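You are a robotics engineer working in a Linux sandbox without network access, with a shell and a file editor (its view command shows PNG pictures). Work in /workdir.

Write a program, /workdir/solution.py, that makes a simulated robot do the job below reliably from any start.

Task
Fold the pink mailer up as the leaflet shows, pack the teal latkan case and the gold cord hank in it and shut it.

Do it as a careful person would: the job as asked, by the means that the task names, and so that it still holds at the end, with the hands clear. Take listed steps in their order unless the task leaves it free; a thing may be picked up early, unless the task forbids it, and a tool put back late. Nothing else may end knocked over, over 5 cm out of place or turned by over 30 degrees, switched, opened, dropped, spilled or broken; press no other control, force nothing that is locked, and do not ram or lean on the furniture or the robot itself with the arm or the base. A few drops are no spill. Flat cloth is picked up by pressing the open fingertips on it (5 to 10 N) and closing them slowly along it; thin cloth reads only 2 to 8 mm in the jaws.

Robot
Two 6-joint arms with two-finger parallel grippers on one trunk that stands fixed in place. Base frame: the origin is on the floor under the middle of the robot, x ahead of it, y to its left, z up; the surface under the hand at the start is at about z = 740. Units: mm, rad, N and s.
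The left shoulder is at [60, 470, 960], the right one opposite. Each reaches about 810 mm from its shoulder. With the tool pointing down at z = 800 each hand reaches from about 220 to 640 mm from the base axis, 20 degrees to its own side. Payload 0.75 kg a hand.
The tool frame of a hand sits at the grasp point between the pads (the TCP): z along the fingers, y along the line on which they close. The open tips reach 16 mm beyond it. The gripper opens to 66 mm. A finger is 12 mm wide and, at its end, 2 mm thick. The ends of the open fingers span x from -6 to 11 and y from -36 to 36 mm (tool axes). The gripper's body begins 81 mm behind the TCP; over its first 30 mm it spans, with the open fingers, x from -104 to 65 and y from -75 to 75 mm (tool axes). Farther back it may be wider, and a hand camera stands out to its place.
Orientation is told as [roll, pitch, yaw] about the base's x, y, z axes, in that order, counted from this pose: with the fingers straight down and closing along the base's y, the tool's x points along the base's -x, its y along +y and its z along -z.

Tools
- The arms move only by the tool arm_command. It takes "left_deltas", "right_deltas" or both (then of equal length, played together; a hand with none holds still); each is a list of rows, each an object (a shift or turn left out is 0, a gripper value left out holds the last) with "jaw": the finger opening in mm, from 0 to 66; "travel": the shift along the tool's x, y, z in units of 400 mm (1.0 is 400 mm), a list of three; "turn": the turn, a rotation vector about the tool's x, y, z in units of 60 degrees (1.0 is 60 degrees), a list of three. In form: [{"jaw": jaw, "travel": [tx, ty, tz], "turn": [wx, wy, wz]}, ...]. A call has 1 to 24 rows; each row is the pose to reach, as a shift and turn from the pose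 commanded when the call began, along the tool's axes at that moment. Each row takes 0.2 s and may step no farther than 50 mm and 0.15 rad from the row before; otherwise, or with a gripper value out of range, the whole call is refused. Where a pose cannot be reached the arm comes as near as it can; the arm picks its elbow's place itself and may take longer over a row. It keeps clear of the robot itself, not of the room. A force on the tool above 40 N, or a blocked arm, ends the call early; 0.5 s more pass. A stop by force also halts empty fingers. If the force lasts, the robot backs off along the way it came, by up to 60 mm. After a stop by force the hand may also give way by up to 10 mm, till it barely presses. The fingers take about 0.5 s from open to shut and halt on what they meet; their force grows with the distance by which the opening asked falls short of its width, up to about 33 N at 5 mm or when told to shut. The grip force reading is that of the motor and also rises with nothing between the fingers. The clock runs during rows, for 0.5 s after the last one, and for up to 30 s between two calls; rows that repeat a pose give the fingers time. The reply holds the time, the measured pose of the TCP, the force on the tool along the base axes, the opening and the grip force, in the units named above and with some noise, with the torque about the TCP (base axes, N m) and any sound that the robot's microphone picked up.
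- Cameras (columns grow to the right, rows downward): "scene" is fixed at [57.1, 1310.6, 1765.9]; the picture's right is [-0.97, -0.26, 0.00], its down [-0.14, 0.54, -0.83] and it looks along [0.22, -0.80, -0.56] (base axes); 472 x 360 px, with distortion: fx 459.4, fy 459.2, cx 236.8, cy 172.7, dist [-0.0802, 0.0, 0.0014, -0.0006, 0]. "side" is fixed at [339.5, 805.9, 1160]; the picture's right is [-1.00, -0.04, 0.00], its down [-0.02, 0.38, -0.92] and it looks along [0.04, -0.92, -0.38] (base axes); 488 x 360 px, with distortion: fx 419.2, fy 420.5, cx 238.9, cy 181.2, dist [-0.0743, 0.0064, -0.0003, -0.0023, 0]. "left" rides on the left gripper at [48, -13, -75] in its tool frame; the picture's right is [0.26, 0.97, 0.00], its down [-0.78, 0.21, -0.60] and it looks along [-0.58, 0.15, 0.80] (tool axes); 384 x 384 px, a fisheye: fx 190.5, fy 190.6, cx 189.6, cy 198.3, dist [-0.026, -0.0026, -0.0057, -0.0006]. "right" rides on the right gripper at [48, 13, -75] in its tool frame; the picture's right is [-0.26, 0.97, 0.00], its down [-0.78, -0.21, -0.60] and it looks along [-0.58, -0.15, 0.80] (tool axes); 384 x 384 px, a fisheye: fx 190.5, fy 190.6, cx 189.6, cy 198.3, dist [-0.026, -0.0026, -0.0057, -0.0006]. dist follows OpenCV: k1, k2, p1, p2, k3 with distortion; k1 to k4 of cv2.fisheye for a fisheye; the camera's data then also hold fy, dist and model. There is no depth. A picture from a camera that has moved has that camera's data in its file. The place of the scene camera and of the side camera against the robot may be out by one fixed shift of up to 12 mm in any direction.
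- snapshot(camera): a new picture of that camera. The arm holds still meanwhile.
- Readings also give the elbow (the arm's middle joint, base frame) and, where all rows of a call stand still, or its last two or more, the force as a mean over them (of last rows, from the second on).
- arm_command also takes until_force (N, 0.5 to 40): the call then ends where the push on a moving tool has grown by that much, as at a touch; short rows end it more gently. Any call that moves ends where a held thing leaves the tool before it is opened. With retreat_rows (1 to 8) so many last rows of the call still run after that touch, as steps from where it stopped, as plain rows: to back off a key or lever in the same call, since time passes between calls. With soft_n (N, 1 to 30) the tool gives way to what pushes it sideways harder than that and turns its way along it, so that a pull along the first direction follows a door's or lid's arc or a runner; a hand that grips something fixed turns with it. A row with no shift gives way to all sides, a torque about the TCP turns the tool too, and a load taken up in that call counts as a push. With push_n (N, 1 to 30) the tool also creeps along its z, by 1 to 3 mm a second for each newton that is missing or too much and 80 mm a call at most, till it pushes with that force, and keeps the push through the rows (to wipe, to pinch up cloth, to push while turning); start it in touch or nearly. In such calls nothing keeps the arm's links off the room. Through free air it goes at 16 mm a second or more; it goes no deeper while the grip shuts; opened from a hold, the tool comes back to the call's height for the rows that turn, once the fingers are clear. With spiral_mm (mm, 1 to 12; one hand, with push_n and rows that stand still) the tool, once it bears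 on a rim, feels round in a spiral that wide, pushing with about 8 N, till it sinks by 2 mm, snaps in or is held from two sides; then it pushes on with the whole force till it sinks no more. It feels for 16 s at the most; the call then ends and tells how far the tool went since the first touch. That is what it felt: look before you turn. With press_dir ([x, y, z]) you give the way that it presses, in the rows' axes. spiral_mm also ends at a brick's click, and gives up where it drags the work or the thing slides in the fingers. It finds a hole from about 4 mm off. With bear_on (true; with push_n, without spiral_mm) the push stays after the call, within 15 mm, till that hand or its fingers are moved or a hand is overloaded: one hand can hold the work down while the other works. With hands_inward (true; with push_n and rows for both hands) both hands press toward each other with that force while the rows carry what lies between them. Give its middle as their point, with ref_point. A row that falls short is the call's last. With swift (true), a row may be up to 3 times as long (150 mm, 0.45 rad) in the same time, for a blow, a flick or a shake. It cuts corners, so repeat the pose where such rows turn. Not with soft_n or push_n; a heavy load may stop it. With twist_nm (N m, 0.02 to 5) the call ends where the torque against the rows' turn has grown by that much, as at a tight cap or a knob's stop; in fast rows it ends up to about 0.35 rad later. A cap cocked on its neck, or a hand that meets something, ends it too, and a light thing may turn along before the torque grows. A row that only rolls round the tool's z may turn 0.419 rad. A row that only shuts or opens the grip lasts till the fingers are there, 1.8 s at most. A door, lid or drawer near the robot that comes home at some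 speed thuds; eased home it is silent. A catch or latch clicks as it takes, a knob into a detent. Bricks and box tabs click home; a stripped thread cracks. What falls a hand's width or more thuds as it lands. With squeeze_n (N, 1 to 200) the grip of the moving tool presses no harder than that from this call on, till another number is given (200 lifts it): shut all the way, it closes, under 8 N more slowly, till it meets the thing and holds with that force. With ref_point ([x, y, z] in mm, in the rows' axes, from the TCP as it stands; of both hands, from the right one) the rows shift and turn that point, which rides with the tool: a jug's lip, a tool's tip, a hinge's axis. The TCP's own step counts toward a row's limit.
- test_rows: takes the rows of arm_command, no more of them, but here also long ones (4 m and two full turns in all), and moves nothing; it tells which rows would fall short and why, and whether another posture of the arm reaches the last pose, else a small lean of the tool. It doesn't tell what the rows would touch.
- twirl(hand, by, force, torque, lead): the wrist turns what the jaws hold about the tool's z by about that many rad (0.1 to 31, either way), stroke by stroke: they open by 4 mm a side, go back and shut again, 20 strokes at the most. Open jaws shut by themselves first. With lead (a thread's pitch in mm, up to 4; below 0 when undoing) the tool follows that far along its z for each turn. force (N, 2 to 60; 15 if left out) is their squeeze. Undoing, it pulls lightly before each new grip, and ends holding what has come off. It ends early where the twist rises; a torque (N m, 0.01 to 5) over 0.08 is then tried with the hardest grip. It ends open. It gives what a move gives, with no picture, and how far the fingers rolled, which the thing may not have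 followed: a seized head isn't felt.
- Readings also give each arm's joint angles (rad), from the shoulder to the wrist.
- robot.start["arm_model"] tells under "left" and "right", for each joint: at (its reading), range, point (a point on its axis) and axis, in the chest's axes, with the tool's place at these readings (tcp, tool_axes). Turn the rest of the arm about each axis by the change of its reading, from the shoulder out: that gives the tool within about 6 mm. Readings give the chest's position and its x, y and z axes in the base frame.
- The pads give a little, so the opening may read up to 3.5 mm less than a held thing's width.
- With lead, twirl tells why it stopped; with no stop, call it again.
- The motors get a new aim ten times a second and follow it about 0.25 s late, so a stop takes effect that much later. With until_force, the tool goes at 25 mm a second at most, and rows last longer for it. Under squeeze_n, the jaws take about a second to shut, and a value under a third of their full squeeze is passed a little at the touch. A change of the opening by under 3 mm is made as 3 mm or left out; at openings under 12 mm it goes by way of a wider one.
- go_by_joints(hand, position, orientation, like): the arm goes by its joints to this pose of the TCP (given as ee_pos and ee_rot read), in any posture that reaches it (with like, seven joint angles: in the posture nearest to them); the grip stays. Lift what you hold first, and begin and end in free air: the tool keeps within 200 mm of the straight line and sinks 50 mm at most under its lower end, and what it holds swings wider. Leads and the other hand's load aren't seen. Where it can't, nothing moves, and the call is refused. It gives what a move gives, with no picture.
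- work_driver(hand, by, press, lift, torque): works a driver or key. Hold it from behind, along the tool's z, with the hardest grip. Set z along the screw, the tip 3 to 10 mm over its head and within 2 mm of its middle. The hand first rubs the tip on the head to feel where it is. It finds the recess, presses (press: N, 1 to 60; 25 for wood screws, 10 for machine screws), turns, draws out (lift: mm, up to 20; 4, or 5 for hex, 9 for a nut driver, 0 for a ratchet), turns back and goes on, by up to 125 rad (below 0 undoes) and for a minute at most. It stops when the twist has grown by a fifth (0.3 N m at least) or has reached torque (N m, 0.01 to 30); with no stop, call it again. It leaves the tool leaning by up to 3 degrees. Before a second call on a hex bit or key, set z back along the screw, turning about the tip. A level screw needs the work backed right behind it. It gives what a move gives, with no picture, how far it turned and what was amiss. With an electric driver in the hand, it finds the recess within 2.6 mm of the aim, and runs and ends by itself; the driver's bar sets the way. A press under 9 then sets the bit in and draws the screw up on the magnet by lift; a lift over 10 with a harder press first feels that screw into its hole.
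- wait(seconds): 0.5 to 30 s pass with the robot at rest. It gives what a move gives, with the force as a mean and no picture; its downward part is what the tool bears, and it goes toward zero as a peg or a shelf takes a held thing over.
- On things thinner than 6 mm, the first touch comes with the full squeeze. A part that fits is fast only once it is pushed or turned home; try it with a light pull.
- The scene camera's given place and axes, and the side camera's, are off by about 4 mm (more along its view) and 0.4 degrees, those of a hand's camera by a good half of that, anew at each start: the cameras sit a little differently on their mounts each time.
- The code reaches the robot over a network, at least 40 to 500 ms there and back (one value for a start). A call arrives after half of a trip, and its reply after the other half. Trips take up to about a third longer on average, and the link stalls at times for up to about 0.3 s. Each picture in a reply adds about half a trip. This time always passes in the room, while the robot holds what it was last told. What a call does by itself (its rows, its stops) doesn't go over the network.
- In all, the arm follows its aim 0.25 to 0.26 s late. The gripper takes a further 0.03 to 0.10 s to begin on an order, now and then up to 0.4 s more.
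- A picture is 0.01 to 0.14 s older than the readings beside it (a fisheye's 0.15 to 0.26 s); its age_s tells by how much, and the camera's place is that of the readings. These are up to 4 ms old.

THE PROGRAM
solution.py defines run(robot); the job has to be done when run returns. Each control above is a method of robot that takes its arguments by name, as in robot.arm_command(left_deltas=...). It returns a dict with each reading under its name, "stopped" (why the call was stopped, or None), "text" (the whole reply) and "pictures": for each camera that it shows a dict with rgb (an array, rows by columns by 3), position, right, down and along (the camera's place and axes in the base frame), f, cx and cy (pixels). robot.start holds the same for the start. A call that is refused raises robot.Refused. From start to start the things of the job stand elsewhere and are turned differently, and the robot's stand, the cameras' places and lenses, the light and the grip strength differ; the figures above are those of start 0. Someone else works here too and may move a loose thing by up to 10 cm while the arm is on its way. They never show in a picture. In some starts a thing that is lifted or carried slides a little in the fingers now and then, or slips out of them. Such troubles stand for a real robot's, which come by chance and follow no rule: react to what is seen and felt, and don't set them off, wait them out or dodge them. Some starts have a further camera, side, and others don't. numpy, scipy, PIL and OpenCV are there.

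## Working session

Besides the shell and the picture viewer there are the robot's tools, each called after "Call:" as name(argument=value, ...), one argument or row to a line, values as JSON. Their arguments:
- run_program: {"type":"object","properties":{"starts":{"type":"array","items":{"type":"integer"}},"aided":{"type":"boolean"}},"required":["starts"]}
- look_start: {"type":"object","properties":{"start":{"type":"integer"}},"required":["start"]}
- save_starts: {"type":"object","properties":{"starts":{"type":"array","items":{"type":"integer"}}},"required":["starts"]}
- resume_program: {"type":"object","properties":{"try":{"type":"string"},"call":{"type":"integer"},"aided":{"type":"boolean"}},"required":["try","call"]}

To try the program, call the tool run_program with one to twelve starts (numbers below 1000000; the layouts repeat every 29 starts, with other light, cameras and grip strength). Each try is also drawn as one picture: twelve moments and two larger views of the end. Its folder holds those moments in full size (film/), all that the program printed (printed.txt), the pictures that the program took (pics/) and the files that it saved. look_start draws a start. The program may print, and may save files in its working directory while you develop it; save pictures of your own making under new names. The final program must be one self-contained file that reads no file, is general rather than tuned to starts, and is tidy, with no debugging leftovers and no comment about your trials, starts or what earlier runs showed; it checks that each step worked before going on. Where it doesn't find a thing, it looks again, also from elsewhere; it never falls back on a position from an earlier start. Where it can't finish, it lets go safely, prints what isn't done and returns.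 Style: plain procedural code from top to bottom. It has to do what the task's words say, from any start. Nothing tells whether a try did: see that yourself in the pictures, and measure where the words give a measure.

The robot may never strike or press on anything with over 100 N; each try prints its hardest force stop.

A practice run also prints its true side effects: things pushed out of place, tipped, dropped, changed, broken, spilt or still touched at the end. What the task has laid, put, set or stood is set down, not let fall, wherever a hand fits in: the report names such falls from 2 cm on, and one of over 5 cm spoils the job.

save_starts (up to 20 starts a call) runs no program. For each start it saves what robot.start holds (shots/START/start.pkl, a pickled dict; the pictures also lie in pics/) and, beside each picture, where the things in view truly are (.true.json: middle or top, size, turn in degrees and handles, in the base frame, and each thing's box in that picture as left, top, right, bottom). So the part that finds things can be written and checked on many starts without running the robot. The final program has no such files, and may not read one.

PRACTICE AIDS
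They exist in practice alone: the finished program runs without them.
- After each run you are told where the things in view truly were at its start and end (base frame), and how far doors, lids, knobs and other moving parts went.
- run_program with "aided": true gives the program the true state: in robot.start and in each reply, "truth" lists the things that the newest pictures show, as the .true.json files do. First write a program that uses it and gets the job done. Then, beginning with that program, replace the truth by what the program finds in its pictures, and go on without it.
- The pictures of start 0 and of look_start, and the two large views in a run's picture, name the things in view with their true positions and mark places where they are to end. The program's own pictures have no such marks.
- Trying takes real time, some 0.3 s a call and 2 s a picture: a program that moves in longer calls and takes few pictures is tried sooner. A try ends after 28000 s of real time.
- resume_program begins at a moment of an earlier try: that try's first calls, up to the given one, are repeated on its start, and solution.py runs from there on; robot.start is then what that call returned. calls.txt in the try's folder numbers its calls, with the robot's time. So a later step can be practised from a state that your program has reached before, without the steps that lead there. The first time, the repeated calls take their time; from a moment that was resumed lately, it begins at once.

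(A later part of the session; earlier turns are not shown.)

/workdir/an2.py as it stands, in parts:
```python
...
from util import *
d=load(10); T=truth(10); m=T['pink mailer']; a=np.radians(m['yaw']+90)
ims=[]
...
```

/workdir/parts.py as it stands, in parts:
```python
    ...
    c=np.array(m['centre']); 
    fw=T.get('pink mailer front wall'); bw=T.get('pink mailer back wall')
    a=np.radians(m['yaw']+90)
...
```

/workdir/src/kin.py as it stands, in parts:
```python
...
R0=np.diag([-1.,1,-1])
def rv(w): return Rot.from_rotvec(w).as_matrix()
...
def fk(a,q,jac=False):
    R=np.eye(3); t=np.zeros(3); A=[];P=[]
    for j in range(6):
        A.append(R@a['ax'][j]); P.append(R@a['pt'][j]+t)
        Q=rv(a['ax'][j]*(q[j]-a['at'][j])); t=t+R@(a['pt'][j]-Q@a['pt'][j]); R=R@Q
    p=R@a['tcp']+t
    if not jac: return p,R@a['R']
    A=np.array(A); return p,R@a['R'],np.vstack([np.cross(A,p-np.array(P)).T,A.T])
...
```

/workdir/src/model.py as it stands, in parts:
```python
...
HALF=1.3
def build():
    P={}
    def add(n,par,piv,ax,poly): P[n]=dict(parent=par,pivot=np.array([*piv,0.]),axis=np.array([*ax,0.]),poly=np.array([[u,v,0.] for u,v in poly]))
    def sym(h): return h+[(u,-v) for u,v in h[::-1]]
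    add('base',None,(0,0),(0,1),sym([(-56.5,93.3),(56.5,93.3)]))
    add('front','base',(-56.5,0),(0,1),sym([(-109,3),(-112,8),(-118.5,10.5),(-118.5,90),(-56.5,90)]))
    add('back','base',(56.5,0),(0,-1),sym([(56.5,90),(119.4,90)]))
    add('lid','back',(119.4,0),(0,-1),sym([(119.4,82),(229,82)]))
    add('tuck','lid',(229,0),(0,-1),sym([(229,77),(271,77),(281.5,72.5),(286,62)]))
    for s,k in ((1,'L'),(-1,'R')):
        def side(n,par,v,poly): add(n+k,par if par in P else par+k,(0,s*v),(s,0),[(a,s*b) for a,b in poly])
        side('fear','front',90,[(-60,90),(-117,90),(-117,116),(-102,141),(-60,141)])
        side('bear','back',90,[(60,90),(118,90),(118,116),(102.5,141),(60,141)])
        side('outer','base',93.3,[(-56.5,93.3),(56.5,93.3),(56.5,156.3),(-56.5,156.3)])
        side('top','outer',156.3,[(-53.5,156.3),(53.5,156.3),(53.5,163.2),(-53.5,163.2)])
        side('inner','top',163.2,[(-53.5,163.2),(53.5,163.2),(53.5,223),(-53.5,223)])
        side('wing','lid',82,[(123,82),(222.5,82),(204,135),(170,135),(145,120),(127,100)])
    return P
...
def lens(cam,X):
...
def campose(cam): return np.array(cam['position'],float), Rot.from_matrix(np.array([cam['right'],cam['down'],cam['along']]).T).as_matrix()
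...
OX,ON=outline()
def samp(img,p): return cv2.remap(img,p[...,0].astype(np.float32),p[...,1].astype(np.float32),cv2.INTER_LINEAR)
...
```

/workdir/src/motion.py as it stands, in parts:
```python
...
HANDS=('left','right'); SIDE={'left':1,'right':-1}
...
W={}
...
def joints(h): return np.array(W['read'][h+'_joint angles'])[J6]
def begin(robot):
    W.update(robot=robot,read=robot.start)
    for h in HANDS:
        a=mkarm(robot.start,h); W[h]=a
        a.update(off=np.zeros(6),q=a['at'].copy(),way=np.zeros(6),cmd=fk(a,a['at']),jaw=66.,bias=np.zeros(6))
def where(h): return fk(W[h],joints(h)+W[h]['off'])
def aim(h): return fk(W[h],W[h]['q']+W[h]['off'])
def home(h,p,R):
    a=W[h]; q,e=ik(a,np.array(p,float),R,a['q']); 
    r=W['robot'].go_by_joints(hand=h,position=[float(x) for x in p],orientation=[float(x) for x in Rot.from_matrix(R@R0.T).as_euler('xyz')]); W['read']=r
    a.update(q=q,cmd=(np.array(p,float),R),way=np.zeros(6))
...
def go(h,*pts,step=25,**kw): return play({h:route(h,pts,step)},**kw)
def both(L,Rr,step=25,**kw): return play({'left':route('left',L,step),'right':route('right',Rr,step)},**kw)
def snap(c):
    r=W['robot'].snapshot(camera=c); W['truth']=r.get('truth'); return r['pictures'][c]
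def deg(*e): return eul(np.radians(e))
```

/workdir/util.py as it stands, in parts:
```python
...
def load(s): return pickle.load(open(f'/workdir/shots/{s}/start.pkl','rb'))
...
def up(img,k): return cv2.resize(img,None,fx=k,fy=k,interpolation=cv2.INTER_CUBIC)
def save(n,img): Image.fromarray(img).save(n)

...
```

```bash
cd /workdir
python3 - <<'E'
s=open('/workdir/src/model.py').read()
s=s.replace("[(-53.5,163.2),(53.5,163.2),(53.5,223),(-53.5,223)]","[(-53.5,163.2),(53.5,163.2),(51,223),(-51,223)]")
s=s.replace("[(123,82),(222.5,82),(204,135),(170,135),(145,120),(127,100)]","[(123.5,82),(221.5,82),(204,135),(170,135),(153,125),(139,113),(129,99)]")
s=s.replace("sym([(229,77),(271,77),(281.5,72.5),(286,62)])","sym([(229,77),(266,77),(276,74.3),(283,67),(285.5,57)])")
open('/workdir/src/model.py','w').write(s)
E
cat > src/calib.py <<'E'
from motion import *
from model import *
from scipy.optimize import least_squares
def finger_edges(jaw):
    X=[];T=[]
    for sg in (1,-1):
        for a,b,t0,t1,n,o in (((-1.5,0,17),(-25.7,6.8,-49),.06,.9,14,1),((8,0,17),(-1.5,0,17),.3,.7,4,1),((8,2.4,17),(17.45,21.7,-29),.1,.6,10,-1)):
            a,b=[(np.array(p)+[0,jaw/2,0])*[1,sg,1] for p in (a,b)]
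            for t in np.linspace(t0,t1,n): X.append(a+(b-a)*t);T.append((b-a)/np.linalg.norm(b-a)*sg*o)
    return np.array(X),np.array(T)
def fit_mount(h,cams,jaws):
    a=W[h]; c0,Rc=a['given']; x=np.zeros(6)
    for Wd in (12,8,5,3,3):
        f=lambda x,cam,X:lens(cam,(X-c0-x[:3])@rv(x[3:]/200)@Rc); obs=[]
        for cam,j in zip(cams,jaws):
            X,T=finger_edges(j); p=f(x,cam,X); t=f(x,cam,X+T)-p; n=np.c_[t[:,1],-t[:,0]]; n/=np.linalg.norm(n,axis=1,keepdims=True)
            im=cv2.GaussianBlur(cam['rgb'].max(2).astype(np.float32),(0,0),.6); s=np.arange(-Wd-1,Wd+1.01,.25); b=samp(im,p[:,None]+s[:,None]*n[:,None])
            g=(b[:,:-8]-b[:,8:])*(b[:,8:]<80); u=g.max(1)>35
            obs.append((cam,X[u],n[u],((p*n).sum(1)-Wd+g.argmax(1)*.25)[u]))
        r=least_squares(lambda x:np.concatenate([((f(x,cam,X)*n).sum(1)-tg)/.5 for cam,X,n,tg in obs]+[x/[2,2,2,.6,.6,.6]]),x,loss='soft_l1'); x=r.x
    a['mount']=(c0+x[:3],rv(x[3:]/200).T@Rc); return x
def eye(h,q,off=None):
    p,R=fk(W[h],q+(W[h]['off'] if off is None else off)); c,Rc=W[h]['mount']; return p+R@c,R@Rc
def boxframe(b): return np.array([b[0],b[1],b[3]]),rv([0,0,b[2]])
def flat_edges(cam,c,R,Wd):
    im=cv2.GaussianBlur(cam['rgb'].astype(np.float32),(0,0),.7)
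    pk=(im[...,0]*.6+im[...,2]*.4-im[...,1]); br=im.max(2); X=OX+[0,0,HALF]
    f=lambda X:lens(cam,(X-c)@R)
    p=f(X); t=f(X+np.cross(ON,[0,0,1]))-p; n=np.c_[t[:,1],-t[:,0]]; n/=np.linalg.norm(n,axis=1,keepdims=True)
    n*=np.sign(((f(X+ON)-p)*n).sum(1))[:,None]
    s=np.arange(-Wd-3,Wd+3.01,.5); Q=p[:,None]+s[:,None]*n[:,None]; a=samp(pk,Q); b=samp(br,Q)
    g=((a[:,:-4]-a[:,4:])/(b[:,:-4]+b[:,4:]+1)*2)[:,4:-4]*((np.minimum(b[:,:-12],b[:,12:])>55)&(b[:,12:]>.6*b[:,:-12]))
    i=np.clip(g.argmax(1),1,g.shape[1]-2); r=np.arange(len(i)); g0,g1,g2=g[r,i-1],g[r,i],g[r,i+1]
    d=-Wd+.5*(i+np.clip(.5*(g0-g2)/np.minimum(g0-2*g1+g2,-1e-6),-1,1)); u=(g1>.06)&(g0>0)&(g2>0)
    return X[u],n[u],((p*n).sum(1)+d)[u]
def bundle(views,b):
    x=np.r_[np.zeros(12),b[0],b[1],b[2]*200,741.3,np.zeros(6)]
    def cp(x,h,q):
        k=HANDS.index(h); c,R=eye(h,q,x[6*k:6*k+6]/200); B,RB=boxframe(x[12:16]/[1,1,200,1]); c=c+R@x[16+3*k:19+3*k]; return RB.T@(c-B),RB.T@R
    x0=x.copy(); sig=np.r_[[6]*12,30,30,30,2,[1]*6]
    for Wd in (24,16,10,6,4,3):
        obs=[flat_edges(cam,*cp(x,h,q),Wd) for h,q,cam in views]
        def res(x):
            o=[]
            for (h,q,cam),(X,n,tg) in zip(views,obs): c,R=cp(x,h,q); o.append((lens(cam,(X-c)@R)*n).sum(1)-tg)
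            return np.concatenate(o)
        for it in range(3):
            e=res(x); J=np.array([res(x+v)-e for v in np.eye(len(x))*.05]).T/.05; w=1/(1+(e/(Wd/5))**2)/(Wd/2)**2
            x=x-np.linalg.solve(J.T@(J*w[:,None])+np.diag(sig**-2.),J.T@(w*e)+(x-x0)/sig**2)
    for k,h in enumerate(HANDS): W[h]['off']=x[6*k:6*k+6]/200
    W['box']=x[12:16]/[1,1,200,1]
    print('bundle',np.degrees(x[:12]/200).round(2),x[12:].round(1),np.median(np.abs(e)).round(2),len(e))
def calibrate(b):
    views=[]
    for h in HANDS:
        a=W[h]; c,Rc=campose(W['robot'].start['pictures'][h]); p,R=fk(a,a['at']); a['given']=(R.T@(c-p),R.T@Rc)
    for x,y,z,e in ((330,130,900,(-10,10,0)),(380,120,850,(-15,15,-40)),(300,130,860,(-5,-10,30)),(360,130,830,(0,0,-50))):
        both(*[[([x,b[1]*.5+s*y,z],deg(s*e[0],e[1],s*e[2]),66)] for s in (1,-1)])
        for h in HANDS: views.append((h,joints(h),snap(h)))
    for h in HANDS: print(h,'mount',fit_mount(h,[v[2] for v in views if v[0]==h],[66]*4).round(1))
    bundle(views,b)
E
cat > src/dev.py <<'E'
import pickle,os
from calib import *
np.set_printoptions(precision=1,suppress=True,linewidth=200)
SHORT={'front wall':'front','back wall':'back','lid':'lid','tuck flap':'tuck'}
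for s,k in (('left','L'),('right','R')):
    for a,b in (('front ear','fear'),('back ear','bear'),('outer wall','outer'),('wall top','top'),('inner wall','inner'),('lid wing','wing')): SHORT[s+' '+a]=b+k
def tru(r=None):
    t=(r or W['read']).get('truth') or []; t=t['things'] if isinstance(t,dict) else t
    return {x['name']:x for x in t}
def tbox(r=None):
    m=tru(r)['pink mailer']; return [m['centre'][0],m['centre'][1],np.radians(m['yaw']+90)]
def tang(r=None): return {SHORT[n[12:]]:t['now'] for n,t in tru(r).items() if 'now' in t and n[12:] in SHORT}
def B(u,v,z=0):
    o,R=boxframe(W['box']); return o+R@np.array([u,v,z-1.3])
def inbox(p):
    o,R=boxframe(W['box']); return R.T@(p-o)+[0,0,1.3]
def O(*e): return boxframe(W['box'])[1]@deg(*e)
def tip(f,jaw): return np.array([2.5,f*jaw/2,17.])
def at(p,R,jaw,f=0,step=25): return (np.array(p)-R@tip(f,jaw),R,jaw,step)
def rep(tag,*hs):
    r=W['read']; s=f'{tag}:'
    for h,f in hs:
        p,R=where(h); j=r[h+'_grip_width']; s+=f' {h[0]} tip{inbox(p+R@tip(f,j))} e{p-aim(h)[0]} F{np.array(r[h+"_force"])} j{j}'
    m=tru().get('pink mailer'); a={k:round(v) for k,v in tang().items() if abs(v)>.7}
    print(s,m and (m['centre'],m['yaw'],m.get('tilt')),a,[l for l in r['text'].split('\n') if 'sound' in l or 'heard' in l or 'short' in l or 'click' in l] or '')
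def dump(n):
    pickle.dump({k:v for k,v in W.items() if k not in('robot',)},open(f'{n}.pkl','wb'))
def resume(robot,path):
    W.update(pickle.load(open(path,'rb'))); W['robot']=robot; W['read']=robot.start
E
cat > solution.py <<'E'
import sys; sys.path.insert(0,'/workdir/src')
from dev import *
def run(robot):
    begin(robot); b=tbox()
    for h in HANDS: home(h,[350,SIDE[h]*200,900],R0)
    calibrate(b)
    R=O(15,0,0)
    both([at(B(0,50,40),O(-10,0,0),0)],[at(B(0,-233,25),R,66,-1)]); rep('above',('left',0),('right',-1))
    for z in (12,6,3,0,-3,-6):
        both([at(B(0,50,z),O(-10,0,0),0)],[at(B(0,-233,max(z,-1)),R,66,-1)],step=5); rep(z,('left',0),('right',-1))
    snap('right');dump('a')
    for v,z in ((-228,-1),(-224,-1),(-221,-1),(-218,-1),(-217,3),(-216,7),(-215,11),(-214,15),(-212,20),(-210,25)):
        go('right',at(B(0,v,z),R,66,-1),step=2); rep((v,z),('right',-1))
        if z in (7,25): snap('right');snap('side')
E
```

```text
(no output)
```

Call:
run_program(
  starts=[18],
  aided=true,
)

```text
start 18: the program ran to its end; ended at 47 s after 36 calls; force stops 0; side effects: order box is still touched; order box right inner is still touched; picture: runs/006_start18/film.png
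truly, at the start (base frame, mm): pink mailer middle [314.0, 49.0, 741.0], turned -91.0 degrees; teal latkan case middle [396.0, 345.0, 749.0], turned 25.0 degrees; pink mailer inside top [318.0, 49.0, 743.0], turned -91.0 degrees; gold cord hank middle [410.0, -287.0, 748.0], turned -156.0 degrees; pink mailer left back ear middle [404.0, 162.0, 741.0], turned to 0.0 degrees (shut 90.0, open 0.0); pink mailer left outer wall middle [317.0, 174.0, 741.0], turned to -0.0 degrees (shut 90.0, open 0.0); pink mailer left wall top middle [318.0, 209.0, 741.0], turned to 0.0 degrees (shut 90.0, open 0.0); pink mailer left inner wall middle [319.0, 243.0, 741.0], turned to 0.0 degrees (shut 90.0, open 0.0); pink mailer left lid wing middle [492.0, 150.0, 741.0], turned to 0.0 degrees (shut 90.0, open 0.0); pink mailer back wall middle [402.0, 47.0, 741.0], turned to -0.0 degrees (shut 90.0, open 0.0); pink mailer left front ear middle [231.0, 166.0, 741.0], turned to -0.0 degrees (shut 90.0, open 0.0); pink mailer lid middle [489.0, 45.0, 741.0], turned to -0.0 degrees (shut 90.0, open 0.0); pink mailer right outer wall middle [311.0, -76.0, 741.0], turned to -0.0 degrees (shut 90.0, open 0.0); pink mailer right wall top middle [310.0, -111.0, 741.0], turned to 0.0 degrees (shut 90.0, open 0.0); pink mailer right front ear middle [225.0, -64.0, 741.0], turned to -0.0 degrees (shut 90.0, open 0.0); pink mailer right inner wall middle [309.0, -145.0, 741.0], turned to 0.0 degrees (shut 90.0, open 0.0)
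truly, at the end (base frame, mm): pink mailer middle [317.0, 45.0, 741.0], turned -91.0 degrees; teal latkan case middle [396.0, 345.0, 749.0], turned 25.0 degrees; pink mailer inside top [321.0, 45.0, 743.0], turned -91.0 degrees; gold cord hank middle [410.0, -287.0, 748.0], turned -156.0 degrees; pink mailer right inner wall middle [313.0, -147.0, 752.0], turned to 10.1 degrees (shut 90.0, open 0.0); pink mailer right wall top middle [313.0, -115.0, 742.0], turned to 8.5 degrees (shut 90.0, open 0.0); pink mailer left outer wall middle [320.0, 170.0, 742.0], turned to 0.0 degrees (shut 90.0, open 0.0); pink mailer right outer wall middle [314.0, -80.0, 741.0], turned to -0.0 degrees (shut 90.0, open 0.0); pink mailer front wall middle [229.0, 47.0, 742.0], turned to 0.0 degrees (shut 90.0, open 0.0); pink mailer back wall middle [405.0, 43.0, 741.0], turned to -0.0 degrees (shut 90.0, open 0.0); pink mailer left front ear middle [233.0, 162.0, 742.0], turned to 0.0 degrees (shut 90.0, open 0.0); pink mailer left wall top middle [321.0, 205.0, 742.0], turned to -0.0 degrees (shut 90.0, open 0.0); pink mailer left back ear middle [406.0, 158.0, 742.0], turned to 0.0 degrees (shut 90.0, open 0.0); pink mailer right front ear middle [228.0, -68.0, 742.0], turned to 0.0 degrees (shut 90.0, open 0.0); pink mailer right back ear middle [401.0, -72.0, 742.0], turned to 0.0 degrees (shut 90.0, open 0.0); pink mailer left inner wall middle [321.0, 239.0, 742.0], turned to -0.0 degrees (shut 90.0, open 0.0)
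truly, parts that move: pink mailer left back ear turns from 90 (shut) to 0 (open) degrees: 0 at the start, 0 to 0 on the way, 0 at the end; pink mailer left outer wall turns from 90 (shut) to 0 (open) degrees: -0 at the start, -0 to -0 on the way, 0 at the end; pink mailer left wall top turns from 90 (shut) to 0 (open) degrees: 0 at the start, 0 to 0 on the way, -0 at the end; pink mailer left inner wall turns from 90 (shut) to 0 (open) degrees: 0 at the start, 0 to 0 on the way, -0 at the end; pink mailer left lid wing turns from 90 (shut) to 0 (open) degrees: 0 at the start, 0 to 0 on the way, 0 at the end; pink mailer back wall turns from 90 (shut) to 0 (open) degrees: -0 at the start, -0 to -0 on the way, -0 at the end; pink mailer left front ear turns from 90 (shut) to 0 (open) degrees: -0 at the start, -0 to -0 on the way, 0 at the end; pink mailer lid turns from 90 (shut) to 0 (open) degrees: -0 at the start, -0 to -0 on the way, -0 at the end
49.5 37.9] e[-2.  -0.5 -2.1] F[-0.4 -0.4  1.1] j0.0 r tip[  -0.3 -233.4   24.4] e[-0.1 -0.4 -0.6] F[3.  3.2 0. ] j66.0 ([314.0, 49.0, 741.0], -91.0, 0) {} 
12: l tip[-3.8 51.9  8.7] e[-3.7  1.9 -3.3] F[-1.   1.5  1.4] j0.0 r tip[  -0.3 -234.4   11.1] e[-0.2 -1.4 -0.9] F[-0.2  0.8  1.7] j66.0 ([314.0, 49.0, 741.0], -91.0, 0) {} 
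6: l tip[-3.9 51.7  3.8] e[-3.8  1.7 -2.2] F[-0.1  0.2  1.9] j0.0 r tip[   0.1 -235.1    5.6] e[ 0.2 -2.1 -0.4] F[0.9 1.2 1.3] j66.0 ([314.0, 49.0, 741.0], -91.0, 0) {} 
3: l tip[-3.7 51.1  3.1] e[-3.6  1.   0.1] F[-1.8  2.3  9.5] j0.0 r tip[   0.2 -234.9    2.3] e[ 0.3 -2.  -0.7] F[0.4 1.  1.6] j66.0 ([315.0, 49.0, 741.0], -91.0, 0) {} 
0: l tip[-3.4 50.8  3.1] e[-3.3  0.8  3.1] F[-2.4  5.4 12.8] j0.0 r tip[   0.3 -234.7   -0.3] e[ 0.4 -1.8 -0.2] F[-0.2  0.3  3.9] j66.0 ([315.0, 48.0, 741.0], -91.0, 0) {} 
-3: l tip[-3.4 50.5  2.8] e[-3.3  0.5  5.7] F[-4.4  9.4 17.9] j0.0 r tip[   0.2 -234.4   -0.2] e[ 0.3 -1.6  0.8] F[-0.3 -0.6  8.3] j65.7 ([315.0, 48.0, 741.0], -91.0, 0) {} 
-6: l tip[-1.7 49.1  2.9] e[-1.7 -0.8  8.9] F[-6.8 11.1 25.5] j0.0 r tip[  -0.2 -235.    -0.6] e[-0.1 -2.2  0.4] F[0.2 0.2 7.9] j65.7 ([316.0, 47.0, 741.0], -91.0, 0) {} 
(-228, -1): r tip[  -0.2 -227.1   -0.4] e[-0.2  1.1  0.4] F[-2.6 -3.2  1.2] j66.0 ([316.0, 45.0, 741.0], -91.0, 0) {} 
(-224, -1): r tip[   0.1 -225.9   -0. ] e[ 0.1 -1.6  0.6] F[-3.3 -7.5  5. ] j66.0 ([317.0, 45.0, 741.0], -91.0, 0) {} 
(-221, -1): r tip[   0.2 -225.8   -0.4] e[ 0.5 -4.5  0.2] F[ -6.2 -13.6  10.7] j66.0 ([317.0, 45.0, 741.0], -91.0, 0) {} 
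(-218, -1): r tip[   0.2 -226.3   -0.7] e[ 0.6 -7.8 -0.2] F[ -7.5 -17.2  14.6] j66.0 ([317.0, 45.0, 741.0], -91.0, 0) {} 
(-217, 3): r tip[  -0.1 -225.4    0.1] e[ 0.1 -7.8 -3.5] F[ -1.9 -11.2  -2.9] j66.0 ([317.0, 45.0, 741.0], -91.0, 0) {} 
(-216, 7): r tip[   0.1 -225.2    1.1] e[ 0.  -8.5 -6.6] F[ -0.3 -11.5  -2.1] j66.0 ([317.0, 45.0, 741.0], -91.0, 0) {} 
(-215, 11): r tip[  -0.5 -225.6    4.7] e[-0.3 -9.9 -7.2] F[ -1.7 -11.9  -2.4] j66.0 ([317.0, 45.0, 741.0], -91.0, 0) {'outerR': 2} 
(-214, 15): r tip[   0.4 -224.7    8. ] e[  0.7 -10.1  -7.8] F[ -0.3 -12.6  -2.3] j66.0 ([317.0, 45.0, 741.0], -91.0, 0) {'innerR': 1, 'topR': 1, 'outerR': 2} 
(-212, 20): r tip[   0.1 -223.9   13.4] e[  0.4 -11.2  -7.5] F[ -1.5 -15.4  -0.9] j66.0 ([317.0, 45.0, 741.0], -91.0, 0) {'innerR': 6, 'topR': 6} 
(-210, 25): r tip[   0.2 -223.3   18.9] e[  0.5 -12.5  -7.1] F[ -2.5 -15.2   0.7] j66.0 ([317.0, 45.0, 741.0], -91.0, 0) {'innerR': 10, 'topR': 8}
```

```bash
cd /workdir
python3 - <<'E'
s=open('/workdir/src/dev.py').read()
s=s[:s.index('def dump')]+'''
class Counted:
    def __init__(s,r,n): s.r=r; s.n=n; s.start=r.start; s.Refused=r.Refused
    def __getattr__(s,k):
        def f(**kw):
            r=getattr(s.r,k)(**kw); s.n+=1
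            if 'left_ee_pos' in r: W['read']=r
            W['last']=r
            os.makedirs('st',exist_ok=True); pickle.dump({k:v for k,v in W.items() if k not in('robot','last')},open(f'st/{s.n}.pkl','wb'))
            return r
        return f
def devbegin(robot): begin(Counted(robot,0))
def resume(robot,run,n):
    W.update(pickle.load(open(f'/workdir/runs/{run}/st/{n}.pkl','rb'))); W['robot']=Counted(robot,n)
'''
s=s.replace("s=f'{tag}:'","s=f'#{W[\"robot\"].n} {tag}:'")
open('/workdir/src/dev.py','w').write(s)
E
cat > show.py <<'E'
import sys,glob
from util import *
run=glob.glob(f'/workdir/runs/{sys.argv[1]}*')[0]; fs=sorted(glob.glob(run+'/pics/*.png'))
sel=sys.argv[2]; k=float(sys.argv[3]) if len(sys.argv)>3 else 1.25
if ':' in sel: a,b=sel.split(':'); fs=fs[int(a) if a else None:int(b) if b else None]
else: fs=[f for n in sel.split(',') for f in fs if os.path.basename(f).startswith(n.zfill(3)+'_') or os.path.basename(f)==n+'.png']
ims=[]
for f in fs:
    im=np.array(Image.open(f).convert('RGB')); im=(255*(im/255.)**.8).astype(np.uint8)
    x=max(0,(im.shape[1]-384)//2); c=np.zeros((384,384,3),np.uint8); im=im[:384,x:x+384]; c[:im.shape[0],:im.shape[1]]=im; c=up(c,k)
    cv2.putText(c,os.path.basename(f)[:-4],(3,14),0,.5,(255,255,0),1); ims.append(c)
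n=min(len(ims),int(1950/(384*k))); ims+=[ims[0]*0]*(-len(ims)%n)
save('/workdir/v/m.png',np.vstack([np.hstack(ims[i:i+n]) for i in range(0,len(ims),n)]))
E
python3 show.py 006 -5: 1
cat > solution.py <<'E'
import sys; sys.path.insert(0,'/workdir/src')
from dev import *
def run(robot):
    devbegin(robot); b=tbox()
    for h in HANDS: home(h,[350,SIDE[h]*200,900],R0)
    calibrate(b)
    R=O(15,0,0)
    both([at(B(0,50,30),O(-10,0,0),0)],[at(B(0,-233,25),R,66,-1)])
    both([at(B(0,50,-3),O(-10,0,0),0,0,8)],[at(B(0,-233,0),R,66,-1,8)]); rep('down',('left',0),('right',-1))
    go('right',at(B(0,-220,0),R,66,-1,5)); rep('push',('right',-1))
    for a in (15,30,45):
        t=np.radians(a); go('right',at(B(0,-160-60*np.cos(t),63*np.sin(t)+5),R,66,-1,5)); rep(a,('right',-1))
    go('right',at(B(0,-235,52),R,66,-1,5)); rep('back',('right',-1))
    W['robot'].wait(seconds=3); rep('wait')
    go('right',at(B(0,-235,5),R,66,-1,15)); snap('right')
    for v,z in ((-205,5),(-185,10),(-165,20),(-145,30),(-125,40),(-105,50),(-85,55)):
        go('right',at(B(0,v,z),R,66,-1,8)); rep((v,z),('right',-1))
        if v in(-165,-105): snap('right'); snap('side')
    go('right',at(B(0,-220,55),R,66,-1,15)); rep('back',('right',-1)); W['robot'].wait(seconds=3); rep('wait'); snap('right'); snap('side')
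E
```

```text
(no output)
```

Call:
run_program(
  starts=[18],
  aided=true,
)

```text
start 18: the program ran to its end; ended at 64 s after 39 calls; force stops 0; side effects: order box is still touched; picture: runs/007_start18/film.png
truly, at the start (base frame, mm): pink mailer middle [314.0, 49.0, 741.0], turned -91.0 degrees; teal latkan case middle [396.0, 345.0, 749.0], turned 25.0 degrees; pink mailer inside top [318.0, 49.0, 743.0], turned -91.0 degrees; gold cord hank middle [410.0, -287.0, 748.0], turned -156.0 degrees; pink mailer left back ear middle [404.0, 162.0, 741.0], turned to 0.0 degrees (shut 90.0, open 0.0); pink mailer left outer wall middle [317.0, 174.0, 741.0], turned to -0.0 degrees (shut 90.0, open 0.0); pink mailer left wall top middle [318.0, 209.0, 741.0], turned to 0.0 degrees (shut 90.0, open 0.0); pink mailer left inner wall middle [319.0, 243.0, 741.0], turned to 0.0 degrees (shut 90.0, open 0.0); pink mailer left lid wing middle [492.0, 150.0, 741.0], turned to 0.0 degrees (shut 90.0, open 0.0); pink mailer back wall middle [402.0, 47.0, 741.0], turned to -0.0 degrees (shut 90.0, open 0.0); pink mailer left front ear middle [231.0, 166.0, 741.0], turned to -0.0 degrees (shut 90.0, open 0.0); pink mailer lid middle [489.0, 45.0, 741.0], turned to -0.0 degrees (shut 90.0, open 0.0); pink mailer right outer wall middle [311.0, -76.0, 741.0], turned to -0.0 degrees (shut 90.0, open 0.0); pink mailer right wall top middle [310.0, -111.0, 741.0], turned to 0.0 degrees (shut 90.0, open 0.0); pink mailer right front ear middle [225.0, -64.0, 741.0], turned to -0.0 degrees (shut 90.0, open 0.0); pink mailer right inner wall middle [309.0, -145.0, 741.0], turned to 0.0 degrees (shut 90.0, open 0.0)
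truly, at the end (base frame, mm): pink mailer middle [324.0, 94.0, 741.0], turned -92.0 degrees; teal latkan case middle [396.0, 345.0, 749.0], turned 25.0 degrees; pink mailer inside top [328.0, 94.0, 743.0], turned -92.0 degrees; gold cord hank middle [410.0, -287.0, 748.0], turned -156.0 degrees; pink mailer right inner wall middle [318.0, -83.0, 782.0], turned to 3.9 degrees (shut 90.0, open 0.0); pink mailer front wall middle [236.0, 97.0, 742.0], turned to 0.1 degrees (shut 90.0, open 0.0); pink mailer back wall middle [412.0, 91.0, 742.0], turned to 0.0 degrees (shut 90.0, open 0.0); pink mailer right wall top middle [319.0, -64.0, 754.0], turned to 42.6 degrees (shut 90.0, open 0.0); pink mailer left outer wall middle [328.0, 219.0, 742.0], turned to 0.0 degrees (shut 90.0, open 0.0); pink mailer right outer wall middle [320.0, -30.0, 746.0], turned to 8.8 degrees (shut 90.0, open 0.0); pink mailer left front ear middle [241.0, 212.0, 742.0], turned to 0.0 degrees (shut 90.0, open 0.0); pink mailer left back ear middle [414.0, 206.0, 742.0], turned to 0.0 degrees (shut 90.0, open 0.0); pink mailer right front ear middle [234.0, -18.0, 742.0], turned to 0.0 degrees (shut 90.0, open 0.0); pink mailer right back ear middle [407.0, -24.0, 742.0], turned to 0.1 degrees (shut 90.0, open 0.0); pink mailer left wall top middle [329.0, 254.0, 742.0], turned to -0.0 degrees (shut 90.0, open 0.0); pink mailer lid middle [498.0, 88.0, 742.0], turned to -0.0 degrees (shut 90.0, open 0.0)
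truly, parts that move: pink mailer left back ear turns from 90 (shut) to 0 (open) degrees: 0 at the start, 0 to 0 on the way, 0 at the end; pink mailer left outer wall turns from 90 (shut) to 0 (open) degrees: -0 at the start, -0 to -0 on the way, 0 at the end; pink mailer left wall top turns from 90 (shut) to 0 (open) degrees: 0 at the start, 0 to 0 on the way, -0 at the end; pink mailer left inner wall turns from 90 (shut) to 0 (open) degrees: 0 at the start, 0 to 0 on the way, -0 at the end; pink mailer left lid wing turns from 90 (shut) to 0 (open) degrees: 0 at the start, 0 to 0 on the way, 0 at the end; pink mailer back wall turns from 90 (shut) to 0 (open) degrees: -0 at the start, -0 to -0 on the way, 0 at the end; pink mailer left front ear turns from 90 (shut) to 0 (open) degrees: -0 at the start, -0 to -0 on the way, 0 at the end; pink mailer lid turns from 90 (shut) to 0 (open) degrees: -0 at the start, -0 to -0 on the way, -0 at the end
ount [ 4.  -0.7 -3.5 -1.7 -0.6 -0.5]
right mount [ 1.6 -1.2 -4.7  0.3 -0.4 -0.1]
bundle [ 0.5 -1.   1.2 -0.9  1.4  1.   2.  -0.1 -0.3 -2.3 -0.7  1.2] [306.7  51.8  -1.5 743.2   2.1   1.9   0.5  -1.    1.4  -0.5] 0.42 1521
#16 down: l tip[-2.  49.1  3. ] e[-2.  -0.7  6. ] F[-3.   6.5 16.3] j0.0 r tip[   0.9 -234.6   -0.1] e[ 1.  -1.6 -0. ] F[-1.3 -1.1  8. ] j66.0 ([315.0, 48.0, 741.0], -91.0, 0) {} 
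#17 push: r tip[  -0.1 -223.7   -0.5] e[ 0.  -3.5 -0.8] F[ -4.  -10.3   6.3] j66.0 ([315.0, 48.0, 741.0], -91.0, 0) {} 
#18 15: r tip[   0.1 -222.2   17.4] e[ 0.3 -4.  -4.3] F[-1.5 -5.6 -3. ] j66.0 ([315.0, 48.0, 741.0], -91.0, 0) {'innerR': 5, 'topR': 5, 'outerR': 3} 
#19 30: r tip[   0.1 -216.9   33.1] e[ 0.2 -4.6 -3.9] F[-1.6 -6.9 -1.6] j66.0 ([315.0, 48.0, 741.0], -91.0, 0) {'innerR': 12, 'topR': 12, 'outerR': 4} 
#20 45: r tip[   0.2 -205.6   48.2] e[ 0.3 -2.9 -1.6] F[-1.1 -4.7 -0.3] j66.0 ([315.0, 48.0, 741.0], -91.0, 0) {'innerR': 16, 'topR': 26, 'outerR': 2} 
#21 back: r tip[  -0.6 -235.9   51.4] e[-0.4 -0.9 -0.7] F[ 2.9  3.3 -0.9] j66.0 ([315.0, 47.0, 741.0], -91.0, 0) {'innerR': 1, 'topR': 8} 
#22 wait: ([315.0, 47.0, 741.0], -91.0, 0) {'innerR': 1, 'topR': 8} 
#25 (-205, 5): r tip[   1.5 -219.3   -0.1] e[  1.9 -13.5  -6.2] F[ -2.9 -19.6   3.5] j66.0 ([317.0, 50.0, 741.0], -91.0, 0) {'innerR': -1, 'topR': 5} 
#26 (-185, 10): r tip[   3.  -201.6    3.1] e[  3.3 -15.6  -8.1] F[ -3.1 -17.8   2.6] j66.0 ([320.0, 68.0, 741.0], -92.0, 0) {'topR': 7} 
#27 (-165, 20): r tip[   4.4 -178.9   14.4] e[  4.5 -13.1  -6.6] F[ -3.9 -18.3   4.7] j66.0 ([323.0, 88.0, 741.0], -92.0, 0) {'innerR': 5, 'topR': 12} 
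#30 (-145, 30): r tip[   1.1 -148.    28.5] e[ 1.  -2.8 -1.8] F[-2.2 -6.1  0.7] j66.0 ([324.0, 95.0, 741.0], -92.0, 0) {'innerR': 13, 'topR': 24, 'outerR': 8} 
#31 (-125, 40): r tip[   0.7 -126.5   37.9] e[ 0.6 -1.3 -2.4] F[-2.7 -5.8  1.1] j66.0 ([324.0, 95.0, 741.0], -92.0, 0) {'innerR': 16, 'topR': 35, 'outerR': 13} 
#32 (-105, 50): r tip[   0.6 -108.7   47. ] e[ 0.6 -3.3 -3.4] F[-2.8 -7.6  1. ] j66.0 ([324.0, 95.0, 741.0], -92.0, 0) {'innerR': 15, 'topR': 57, 'outerR': 18} 
#35 (-85, 55): r tip[  0.9 -89.2  51.5] e[ 0.8 -3.9 -3.9] F[-2.2 -7.   0.3] j66.0 ([324.0, 95.0, 741.0], -92.0, 0) {'innerR': 13, 'topR': 87, 'outerR': 26} 
#36 back: r tip[   1.5 -221.3   54.3] e[ 1.6 -1.4 -0.6] F[ 2.7  2.4 -1.9] j66.0 ([324.0, 95.0, 741.0], -92.0, 0) {'innerR': 4, 'topR': 43, 'outerR': 9} 
#37 wait: ([324.0, 94.0, 741.0], -92.0, 0) {'innerR': 4, 'topR': 43, 'outerR': 9}
```

```bash
cd /workdir
cat > solution.py <<'E'
import sys; sys.path.insert(0,'/workdir/src')
from dev import *
def run(robot):
    resume(robot,'007_start18',14)
    R=O(15,0,0)
    both([at(B(88,60,30),O(-10,0,0),0)],[at(B(82,-150,25),R,66,-1)])
    both([at(B(88,60,-1),O(-10,0,0),0,0,8)],[at(B(82,-150,0),R,66,-1,8)])
    go('right',at(B(82,-137,0),R,66,-1,5)); rep('push',('right',-1))
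    def P(r,a): t=np.radians(a); return at(B(82,-90-r*np.cos(t),r*np.sin(t)+2),R,66,-1,6)
    go('right',*[P(48,a) for a in (10,20,30,40,50)]); rep(50,('right',-1))
    go('right',P(75,40)); rep('free')
    for a in (90,120,150,175):
        go('right',P(65,20),P(40,20),*[P(40,b) for b in range(30,a+1,5)]); rep(a,('right',-1))
        if a==175: snap('right')
        go('right',*[P(40,b) for b in range(a,19,-10)]); rep('free')
    go('right',P(40,20),*[P(40,b) for b in range(30,176,5)]); W['robot'].wait(seconds=20); rep('held',('right',-1))
    go('right',*[P(40,b) for b in range(175,19,-10)]); rep('free'); W['robot'].wait(seconds=30); rep('free30');snap('right')
E
```

```text
(no output)
```

Call:
resume_program(
  try="007_start18",
  call=14,
  aided=true,
)

```text
start 18: the program crashed; ended at 20 s after 0 calls; force stops 0; side effects: none; picture: runs/008_start18/film.png
truly, at the start (base frame, mm): pink mailer middle [314.0, 49.0, 741.0], turned -91.0 degrees; teal latkan case middle [396.0, 345.0, 749.0], turned 25.0 degrees; pink mailer inside top [318.0, 49.0, 743.0], turned -91.0 degrees; gold cord hank middle [410.0, -287.0, 748.0], turned -156.0 degrees; pink mailer left back ear middle [404.0, 162.0, 741.0], turned to 0.0 degrees (shut 90.0, open 0.0); pink mailer left outer wall middle [317.0, 174.0, 741.0], turned to -0.0 degrees (shut 90.0, open 0.0); pink mailer left wall top middle [318.0, 209.0, 741.0], turned to 0.0 degrees (shut 90.0, open 0.0); pink mailer left inner wall middle [319.0, 243.0, 741.0], turned to 0.0 degrees (shut 90.0, open 0.0); pink mailer left lid wing middle [492.0, 150.0, 741.0], turned to 0.0 degrees (shut 90.0, open 0.0); pink mailer back wall middle [402.0, 47.0, 741.0], turned to -0.0 degrees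 (shut 90.0, open 0.0); pink mailer left front ear middle [231.0, 166.0, 741.0], turned to -0.0 degrees (shut 90.0, open 0.0); pink mailer lid middle [489.0, 45.0, 741.0], turned to -0.0 degrees (shut 90.0, open 0.0); pink mailer right outer wall middle [311.0, -76.0, 741.0], turned to -0.0 degrees (shut 90.0, open 0.0); pink mailer right wall top middle [310.0, -111.0, 741.0], turned to 0.0 degrees (shut 90.0, open 0.0); pink mailer right front ear middle [225.0, -64.0, 741.0], turned to -0.0 degrees (shut 90.0, open 0.0); pink mailer right inner wall middle [309.0, -145.0, 741.0], turned to 0.0 degrees (shut 90.0, open 0.0)
truly, at the end (base frame, mm): pink mailer middle [314.0, 49.0, 741.0], turned -91.0 degrees; teal latkan case middle [396.0, 345.0, 749.0], turned 25.0 degrees; pink mailer inside top [318.0, 49.0, 743.0], turned -91.0 degrees; gold cord hank middle [410.0, -287.0, 748.0], turned -156.0 degrees; pink mailer left back ear middle [404.0, 162.0, 741.0], turned to 0.0 degrees (shut 90.0, open 0.0); pink mailer left outer wall middle [317.0, 174.0, 741.0], turned to -0.0 degrees (shut 90.0, open 0.0); pink mailer right wall top middle [310.0, -111.0, 741.0], turned to 0.0 degrees (shut 90.0, open 0.0); pink mailer right back ear middle [398.0, -68.0, 741.0], turned to 0.0 degrees (shut 90.0, open 0.0); pink mailer right outer wall middle [311.0, -76.0, 741.0], turned to -0.0 degrees (shut 90.0, open 0.0); pink mailer right inner wall middle [309.0, -145.0, 741.0], turned to 0.0 degrees (shut 90.0, open 0.0); pink mailer left wall top middle [318.0, 209.0, 741.0], turned to 0.0 degrees (shut 90.0, open 0.0); pink mailer left inner wall middle [319.0, 243.0, 741.0], turned to 0.0 degrees (shut 90.0, open 0.0); pink mailer back wall middle [402.0, 47.0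, 741.0], turned to -0.0 degrees (shut 90.0, open 0.0); pink mailer left lid wing middle [492.0, 150.0, 741.0], turned to 0.0 degrees (shut 90.0, open 0.0); pink mailer left front ear middle [231.0, 166.0, 741.0], turned to -0.0 degrees (shut 90.0, open 0.0); pink mailer right lid wing middle [486.0, -60.0, 741.0], turned to 0.0 degrees (shut 90.0, open 0.0)
truly, parts that move: pink mailer left back ear turns from 90 (shut) to 0 (open) degrees: 0 at the start, 0 to 0 on the way, 0 at the end; pink mailer left outer wall turns from 90 (shut) to 0 (open) degrees: -0 at the start, -0 to -0 on the way, -0 at the end; pink mailer left wall top turns from 90 (shut) to 0 (open) degrees: 0 at the start, 0 to 0 on the way, 0 at the end; pink mailer left inner wall turns from 90 (shut) to 0 (open) degrees: 0 at the start, 0 to 0 on the way, 0 at the end; pink mailer left lid wing turns from 90 (shut) to 0 (open) degrees: 0 at the start, 0 to 0 on the way, 0 at the end; pink mailer back wall turns from 90 (shut) to 0 (open) degrees: -0 at the start, -0 to -0 on the way, -0 at the end; pink mailer left front ear turns from 90 (shut) to 0 (open) degrees: -0 at the start, -0 to -0 on the way, -0 at the end; pink mailer lid turns from 90 (shut) to 0 (open) degrees: -0 at the start, -0 to -0 on the way, -0 at the end
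Traceback (most recent call last):
  File "solution.py", line 5, in run
    R=O(15,0,0)
  File "/workdir/src/dev.py", line 17, in O
    def O(*e): return boxframe(W['box'])[1]@deg(*e)
                               ~^^^^^^^
KeyError: 'box'
```

```bash
cd /workdir; python3 - <<'E'
s=open('/workdir/src/dev.py').read()
s+='''
def mark():
    os.makedirs('st',exist_ok=True); pickle.dump({k:v for k,v in W.items() if k not in('robot','last')},open(f'st/{W["robot"].n}.pkl','wb'))
'''
s=s.replace("    r=W['read']; s=f'#","    mark(); r=W['read']; s=f'#")
open('/workdir/src/dev.py','w').write(s)
s=open('/workdir/solution.py').read()
s=s.replace("    resume(robot,'007_start18',14)\n","    devbegin(robot); b=tbox()\n    for h in HANDS: home(h,[350,SIDE[h]*200,900],R0)\n    calibrate(b); rep('cal')\n")
open('/workdir/solution.py','w').write(s)
E
```

```text
(no output)
```

Call:
run_program(
  starts=[18],
  aided=true,
)

```text
start 18: the program ran to its end; ended at 160 s after 40 calls; force stops 0; side effects: order box back is still touched; picture: runs/009_start18/film.png
truly, at the start (base frame, mm): pink mailer middle [314.0, 49.0, 741.0], turned -91.0 degrees; teal latkan case middle [396.0, 345.0, 749.0], turned 25.0 degrees; pink mailer inside top [318.0, 49.0, 743.0], turned -91.0 degrees; gold cord hank middle [410.0, -287.0, 748.0], turned -156.0 degrees; pink mailer left back ear middle [404.0, 162.0, 741.0], turned to 0.0 degrees (shut 90.0, open 0.0); pink mailer left outer wall middle [317.0, 174.0, 741.0], turned to -0.0 degrees (shut 90.0, open 0.0); pink mailer left wall top middle [318.0, 209.0, 741.0], turned to 0.0 degrees (shut 90.0, open 0.0); pink mailer left inner wall middle [319.0, 243.0, 741.0], turned to 0.0 degrees (shut 90.0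, open 0.0); pink mailer left lid wing middle [492.0, 150.0, 741.0], turned to 0.0 degrees (shut 90.0, open 0.0); pink mailer back wall middle [402.0, 47.0, 741.0], turned to -0.0 degrees (shut 90.0, open 0.0); pink mailer left front ear middle [231.0, 166.0, 741.0], turned to -0.0 degrees (shut 90.0, open 0.0); pink mailer lid middle [489.0, 45.0, 741.0], turned to -0.0 degrees (shut 90.0, open 0.0); pink mailer right outer wall middle [311.0, -76.0, 741.0], turned to -0.0 degrees (shut 90.0, open 0.0); pink mailer right wall top middle [310.0, -111.0, 741.0], turned to 0.0 degrees (shut 90.0, open 0.0); pink mailer right front ear middle [225.0, -64.0, 741.0], turned to -0.0 degrees (shut 90.0, open 0.0); pink mailer right inner wall middle [309.0, -145.0, 741.0], turned to 0.0 degrees (shut 90.0, open 0.0)
truly, at the end (base frame, mm): pink mailer middle [326.0, 49.0, 742.0], turned -89.0 degrees; teal latkan case middle [396.0, 345.0, 749.0], turned 25.0 degrees; pink mailer inside top [330.0, 49.0, 743.0], turned -89.0 degrees; gold cord hank middle [410.0, -287.0, 748.0], turned -156.0 degrees; pink mailer right back ear middle [415.0, -64.0, 742.0], turned to 0.7 degrees (shut 90.0, open 0.0); pink mailer left back ear middle [410.0, 166.0, 742.0], turned to 0.1 degrees (shut 90.0, open 0.0); pink mailer back wall middle [414.0, 51.0, 741.0], turned to -0.0 degrees (shut 90.0, open 0.0); pink mailer right outer wall middle [329.0, -76.0, 742.0], turned to 0.1 degrees (shut 90.0, open 0.0); pink mailer right wall top middle [329.0, -110.0, 742.0], turned to -0.0 degrees (shut 90.0, open 0.0); pink mailer left lid wing middle [498.0, 158.0, 742.0], turned to 0.1 degrees (shut 90.0, open 0.0); pink mailer lid middle [500.0, 53.0, 741.0], turned to 0.0 degrees (shut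 90.0, open 0.0); pink mailer left outer wall middle [323.0, 174.0, 742.0], turned to 0.0 degrees (shut 90.0, open 0.0); pink mailer right inner wall middle [330.0, -145.0, 742.0], turned to -0.0 degrees (shut 90.0, open 0.0); pink mailer right lid wing middle [503.0, -52.0, 742.0], turned to 0.0 degrees (shut 90.0, open 0.0); pink mailer left wall top middle [323.0, 209.0, 742.0], turned to -0.0 degrees (shut 90.0, open 0.0); pink mailer right front ear middle [242.0, -67.0, 742.0], turned to 0.0 degrees (shut 90.0, open 0.0)
truly, parts that move: pink mailer left back ear turns from 90 (shut) to 0 (open) degrees: 0 at the start, 0 to 0.1 on the way, 0.1 at the end; pink mailer left outer wall turns from 90 (shut) to 0 (open) degrees: -0 at the start, -0 to -0 on the way, 0 at the end; pink mailer left wall top turns from 90 (shut) to 0 (open) degrees: 0 at the start, 0 to 0 on the way, -0 at the end; pink mailer left inner wall turns from 90 (shut) to 0 (open) degrees: 0 at the start, 0 to 0 on the way, -0 at the end; pink mailer left lid wing turns from 90 (shut) to 0 (open) degrees: 0 at the start, 0 to 0.1 on the way, 0.1 at the end; pink mailer back wall turns from 90 (shut) to 0 (open) degrees: -0 at the start, -0 to -0 on the way, -0 at the end; pink mailer left front ear turns from 90 (shut) to 0 (open) degrees: -0 at the start, -0 to -0 on the way, -0 at the end; pink mailer lid turns from 90 (shut) to 0 (open) degrees: -0 at the start, -0 to -0 on the way, 0 at the end
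left mount [ 4.  -0.8 -3.4 -1.9 -0.8 -0.5]
right mount [ 1.6 -1.2 -4.7  0.3 -0.4 -0.1]
bundle [ 0.5 -1.1  1.4 -0.8  1.2  0.9  2.  -0.2 -0.2 -2.2 -0.7  1.1] [306.3  51.6  -1.4 743.2   1.9   2.3   0.4  -1.    1.4  -0.4] 0.45 1518
#14 cal: ([314.0, 49.0, 741.0], -91.0, 0) {} 
#17 push: r tip[  83.3 -141.    -0.1] e[ 1.4 -3.6 -0.6] F[-4.  -8.5  4.8] j66.0 ([315.0, 49.0, 742.0], -91.0, 0) {} 
#18 50: r tip[  81.1 -122.4   33.8] e[-1.  -1.3 -5.3] F[-2.7 -2.1 -1.7] j66.0 ([315.0, 49.0, 742.0], -91.0, 0) {} 
#19 free: ([315.0, 49.0, 742.0], -91.0, 0) {} 
#20 90: r tip[ 81.5 -91.2  38.8] e[-0.5 -0.9 -3.4] F[-3.2 -5.3  0.6] j66.0 ([315.0, 48.0, 742.0], -91.0, 0) {} 
#21 free: ([315.0, 48.0, 742.0], -91.0, 0) {} 
#23 120: r tip[ 81.  -71.   33.9] e[-1.  -0.8 -3. ] F[-5.  -5.6  0.3] j66.0 ([315.0, 48.0, 742.0], -91.0, 0) {} 
#24 free: ([315.0, 48.0, 742.0], -91.0, 0) {} 
#26 150: r tip[ 86.6 -62.2  21.1] e[ 5.1 -7.  -1.6] F[ -4.5 -11.9   4. ] j64.8 ([320.0, 49.0, 742.0], -90.0, 0) {} 
#28 free: ([320.0, 49.0, 742.0], -90.0, 0) {} 
#30 175: r tip[ 94.3 -54.   16.5] e[12.1 -5.4 10.6] F[ -9.9 -26.7  15.8] j63.0 ([326.0, 52.0, 742.0], -89.0, 0) {} 
#33 free: ([326.0, 51.0, 742.0], -89.0, 0) {} 
#36 held: r tip[ 93.1 -50.6  16.4] e[10.5 -1.9 10.9] F[ -6.5 -18.3  13.3] j63.6 ([330.0, 53.0, 742.0], -88.0, 0) {} 
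#38 free: ([327.0, 50.0, 742.0], -89.0, 0) {} 
#39 free30: ([326.0, 49.0, 742.0], -89.0, 0) {}
```

```bash
cd /workdir; cat > solution.py <<'E'
import sys; sys.path.insert(0,'/workdir/src')
from dev import *
def run(robot):
    resume(robot,'009_start18',14)
    R=O(10,0,0)
    both([at(B(88,75,30),O(-20,0,0),0)],[at(B(82,-150,25),R,66,-1)])
    both([at(B(88,75,-4),O(-20,0,0),0,0,8)],[at(B(82,-150,0),R,66,-1,8)])
    go('right',at(B(82,-133,0),R,66,-1,5)); rep('push',('right',-1))
    def P(r,a,j=66): t=np.radians(a); return at(B(82,-90-r*np.cos(t),r*np.sin(t)+2),R,j,-1,6)
    for a in (10,30,50): go('right',*[P(44,b) for b in range(max(a-15,5),a+1,5)]); rep(a,('right',-1))
    snap('right')
    go('right',P(75,40)); rep('free')
    R=O(20,0,0)
    for a in (90,120,150,170):
        go('right',P(65,5,10),P(40,5,10),*[P(40,b,0) for b in range(10,a+1,5)]); rep(a,('right',-1))
        if a==170: snap('right')
        go('right',*[P(40,b,0) for b in range(a,9,-10)]); rep('free')
    go('right',*[P(40,b,0) for b in range(10,171,5)]); W['robot'].wait(seconds=20); rep('held',('right',-1))
    go('right',*[P(40,b,0) for b in range(170,19,-10)]); rep('free'); W['robot'].wait(seconds=30); rep('free30');snap('right')
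E
```

```text
(no output)
```

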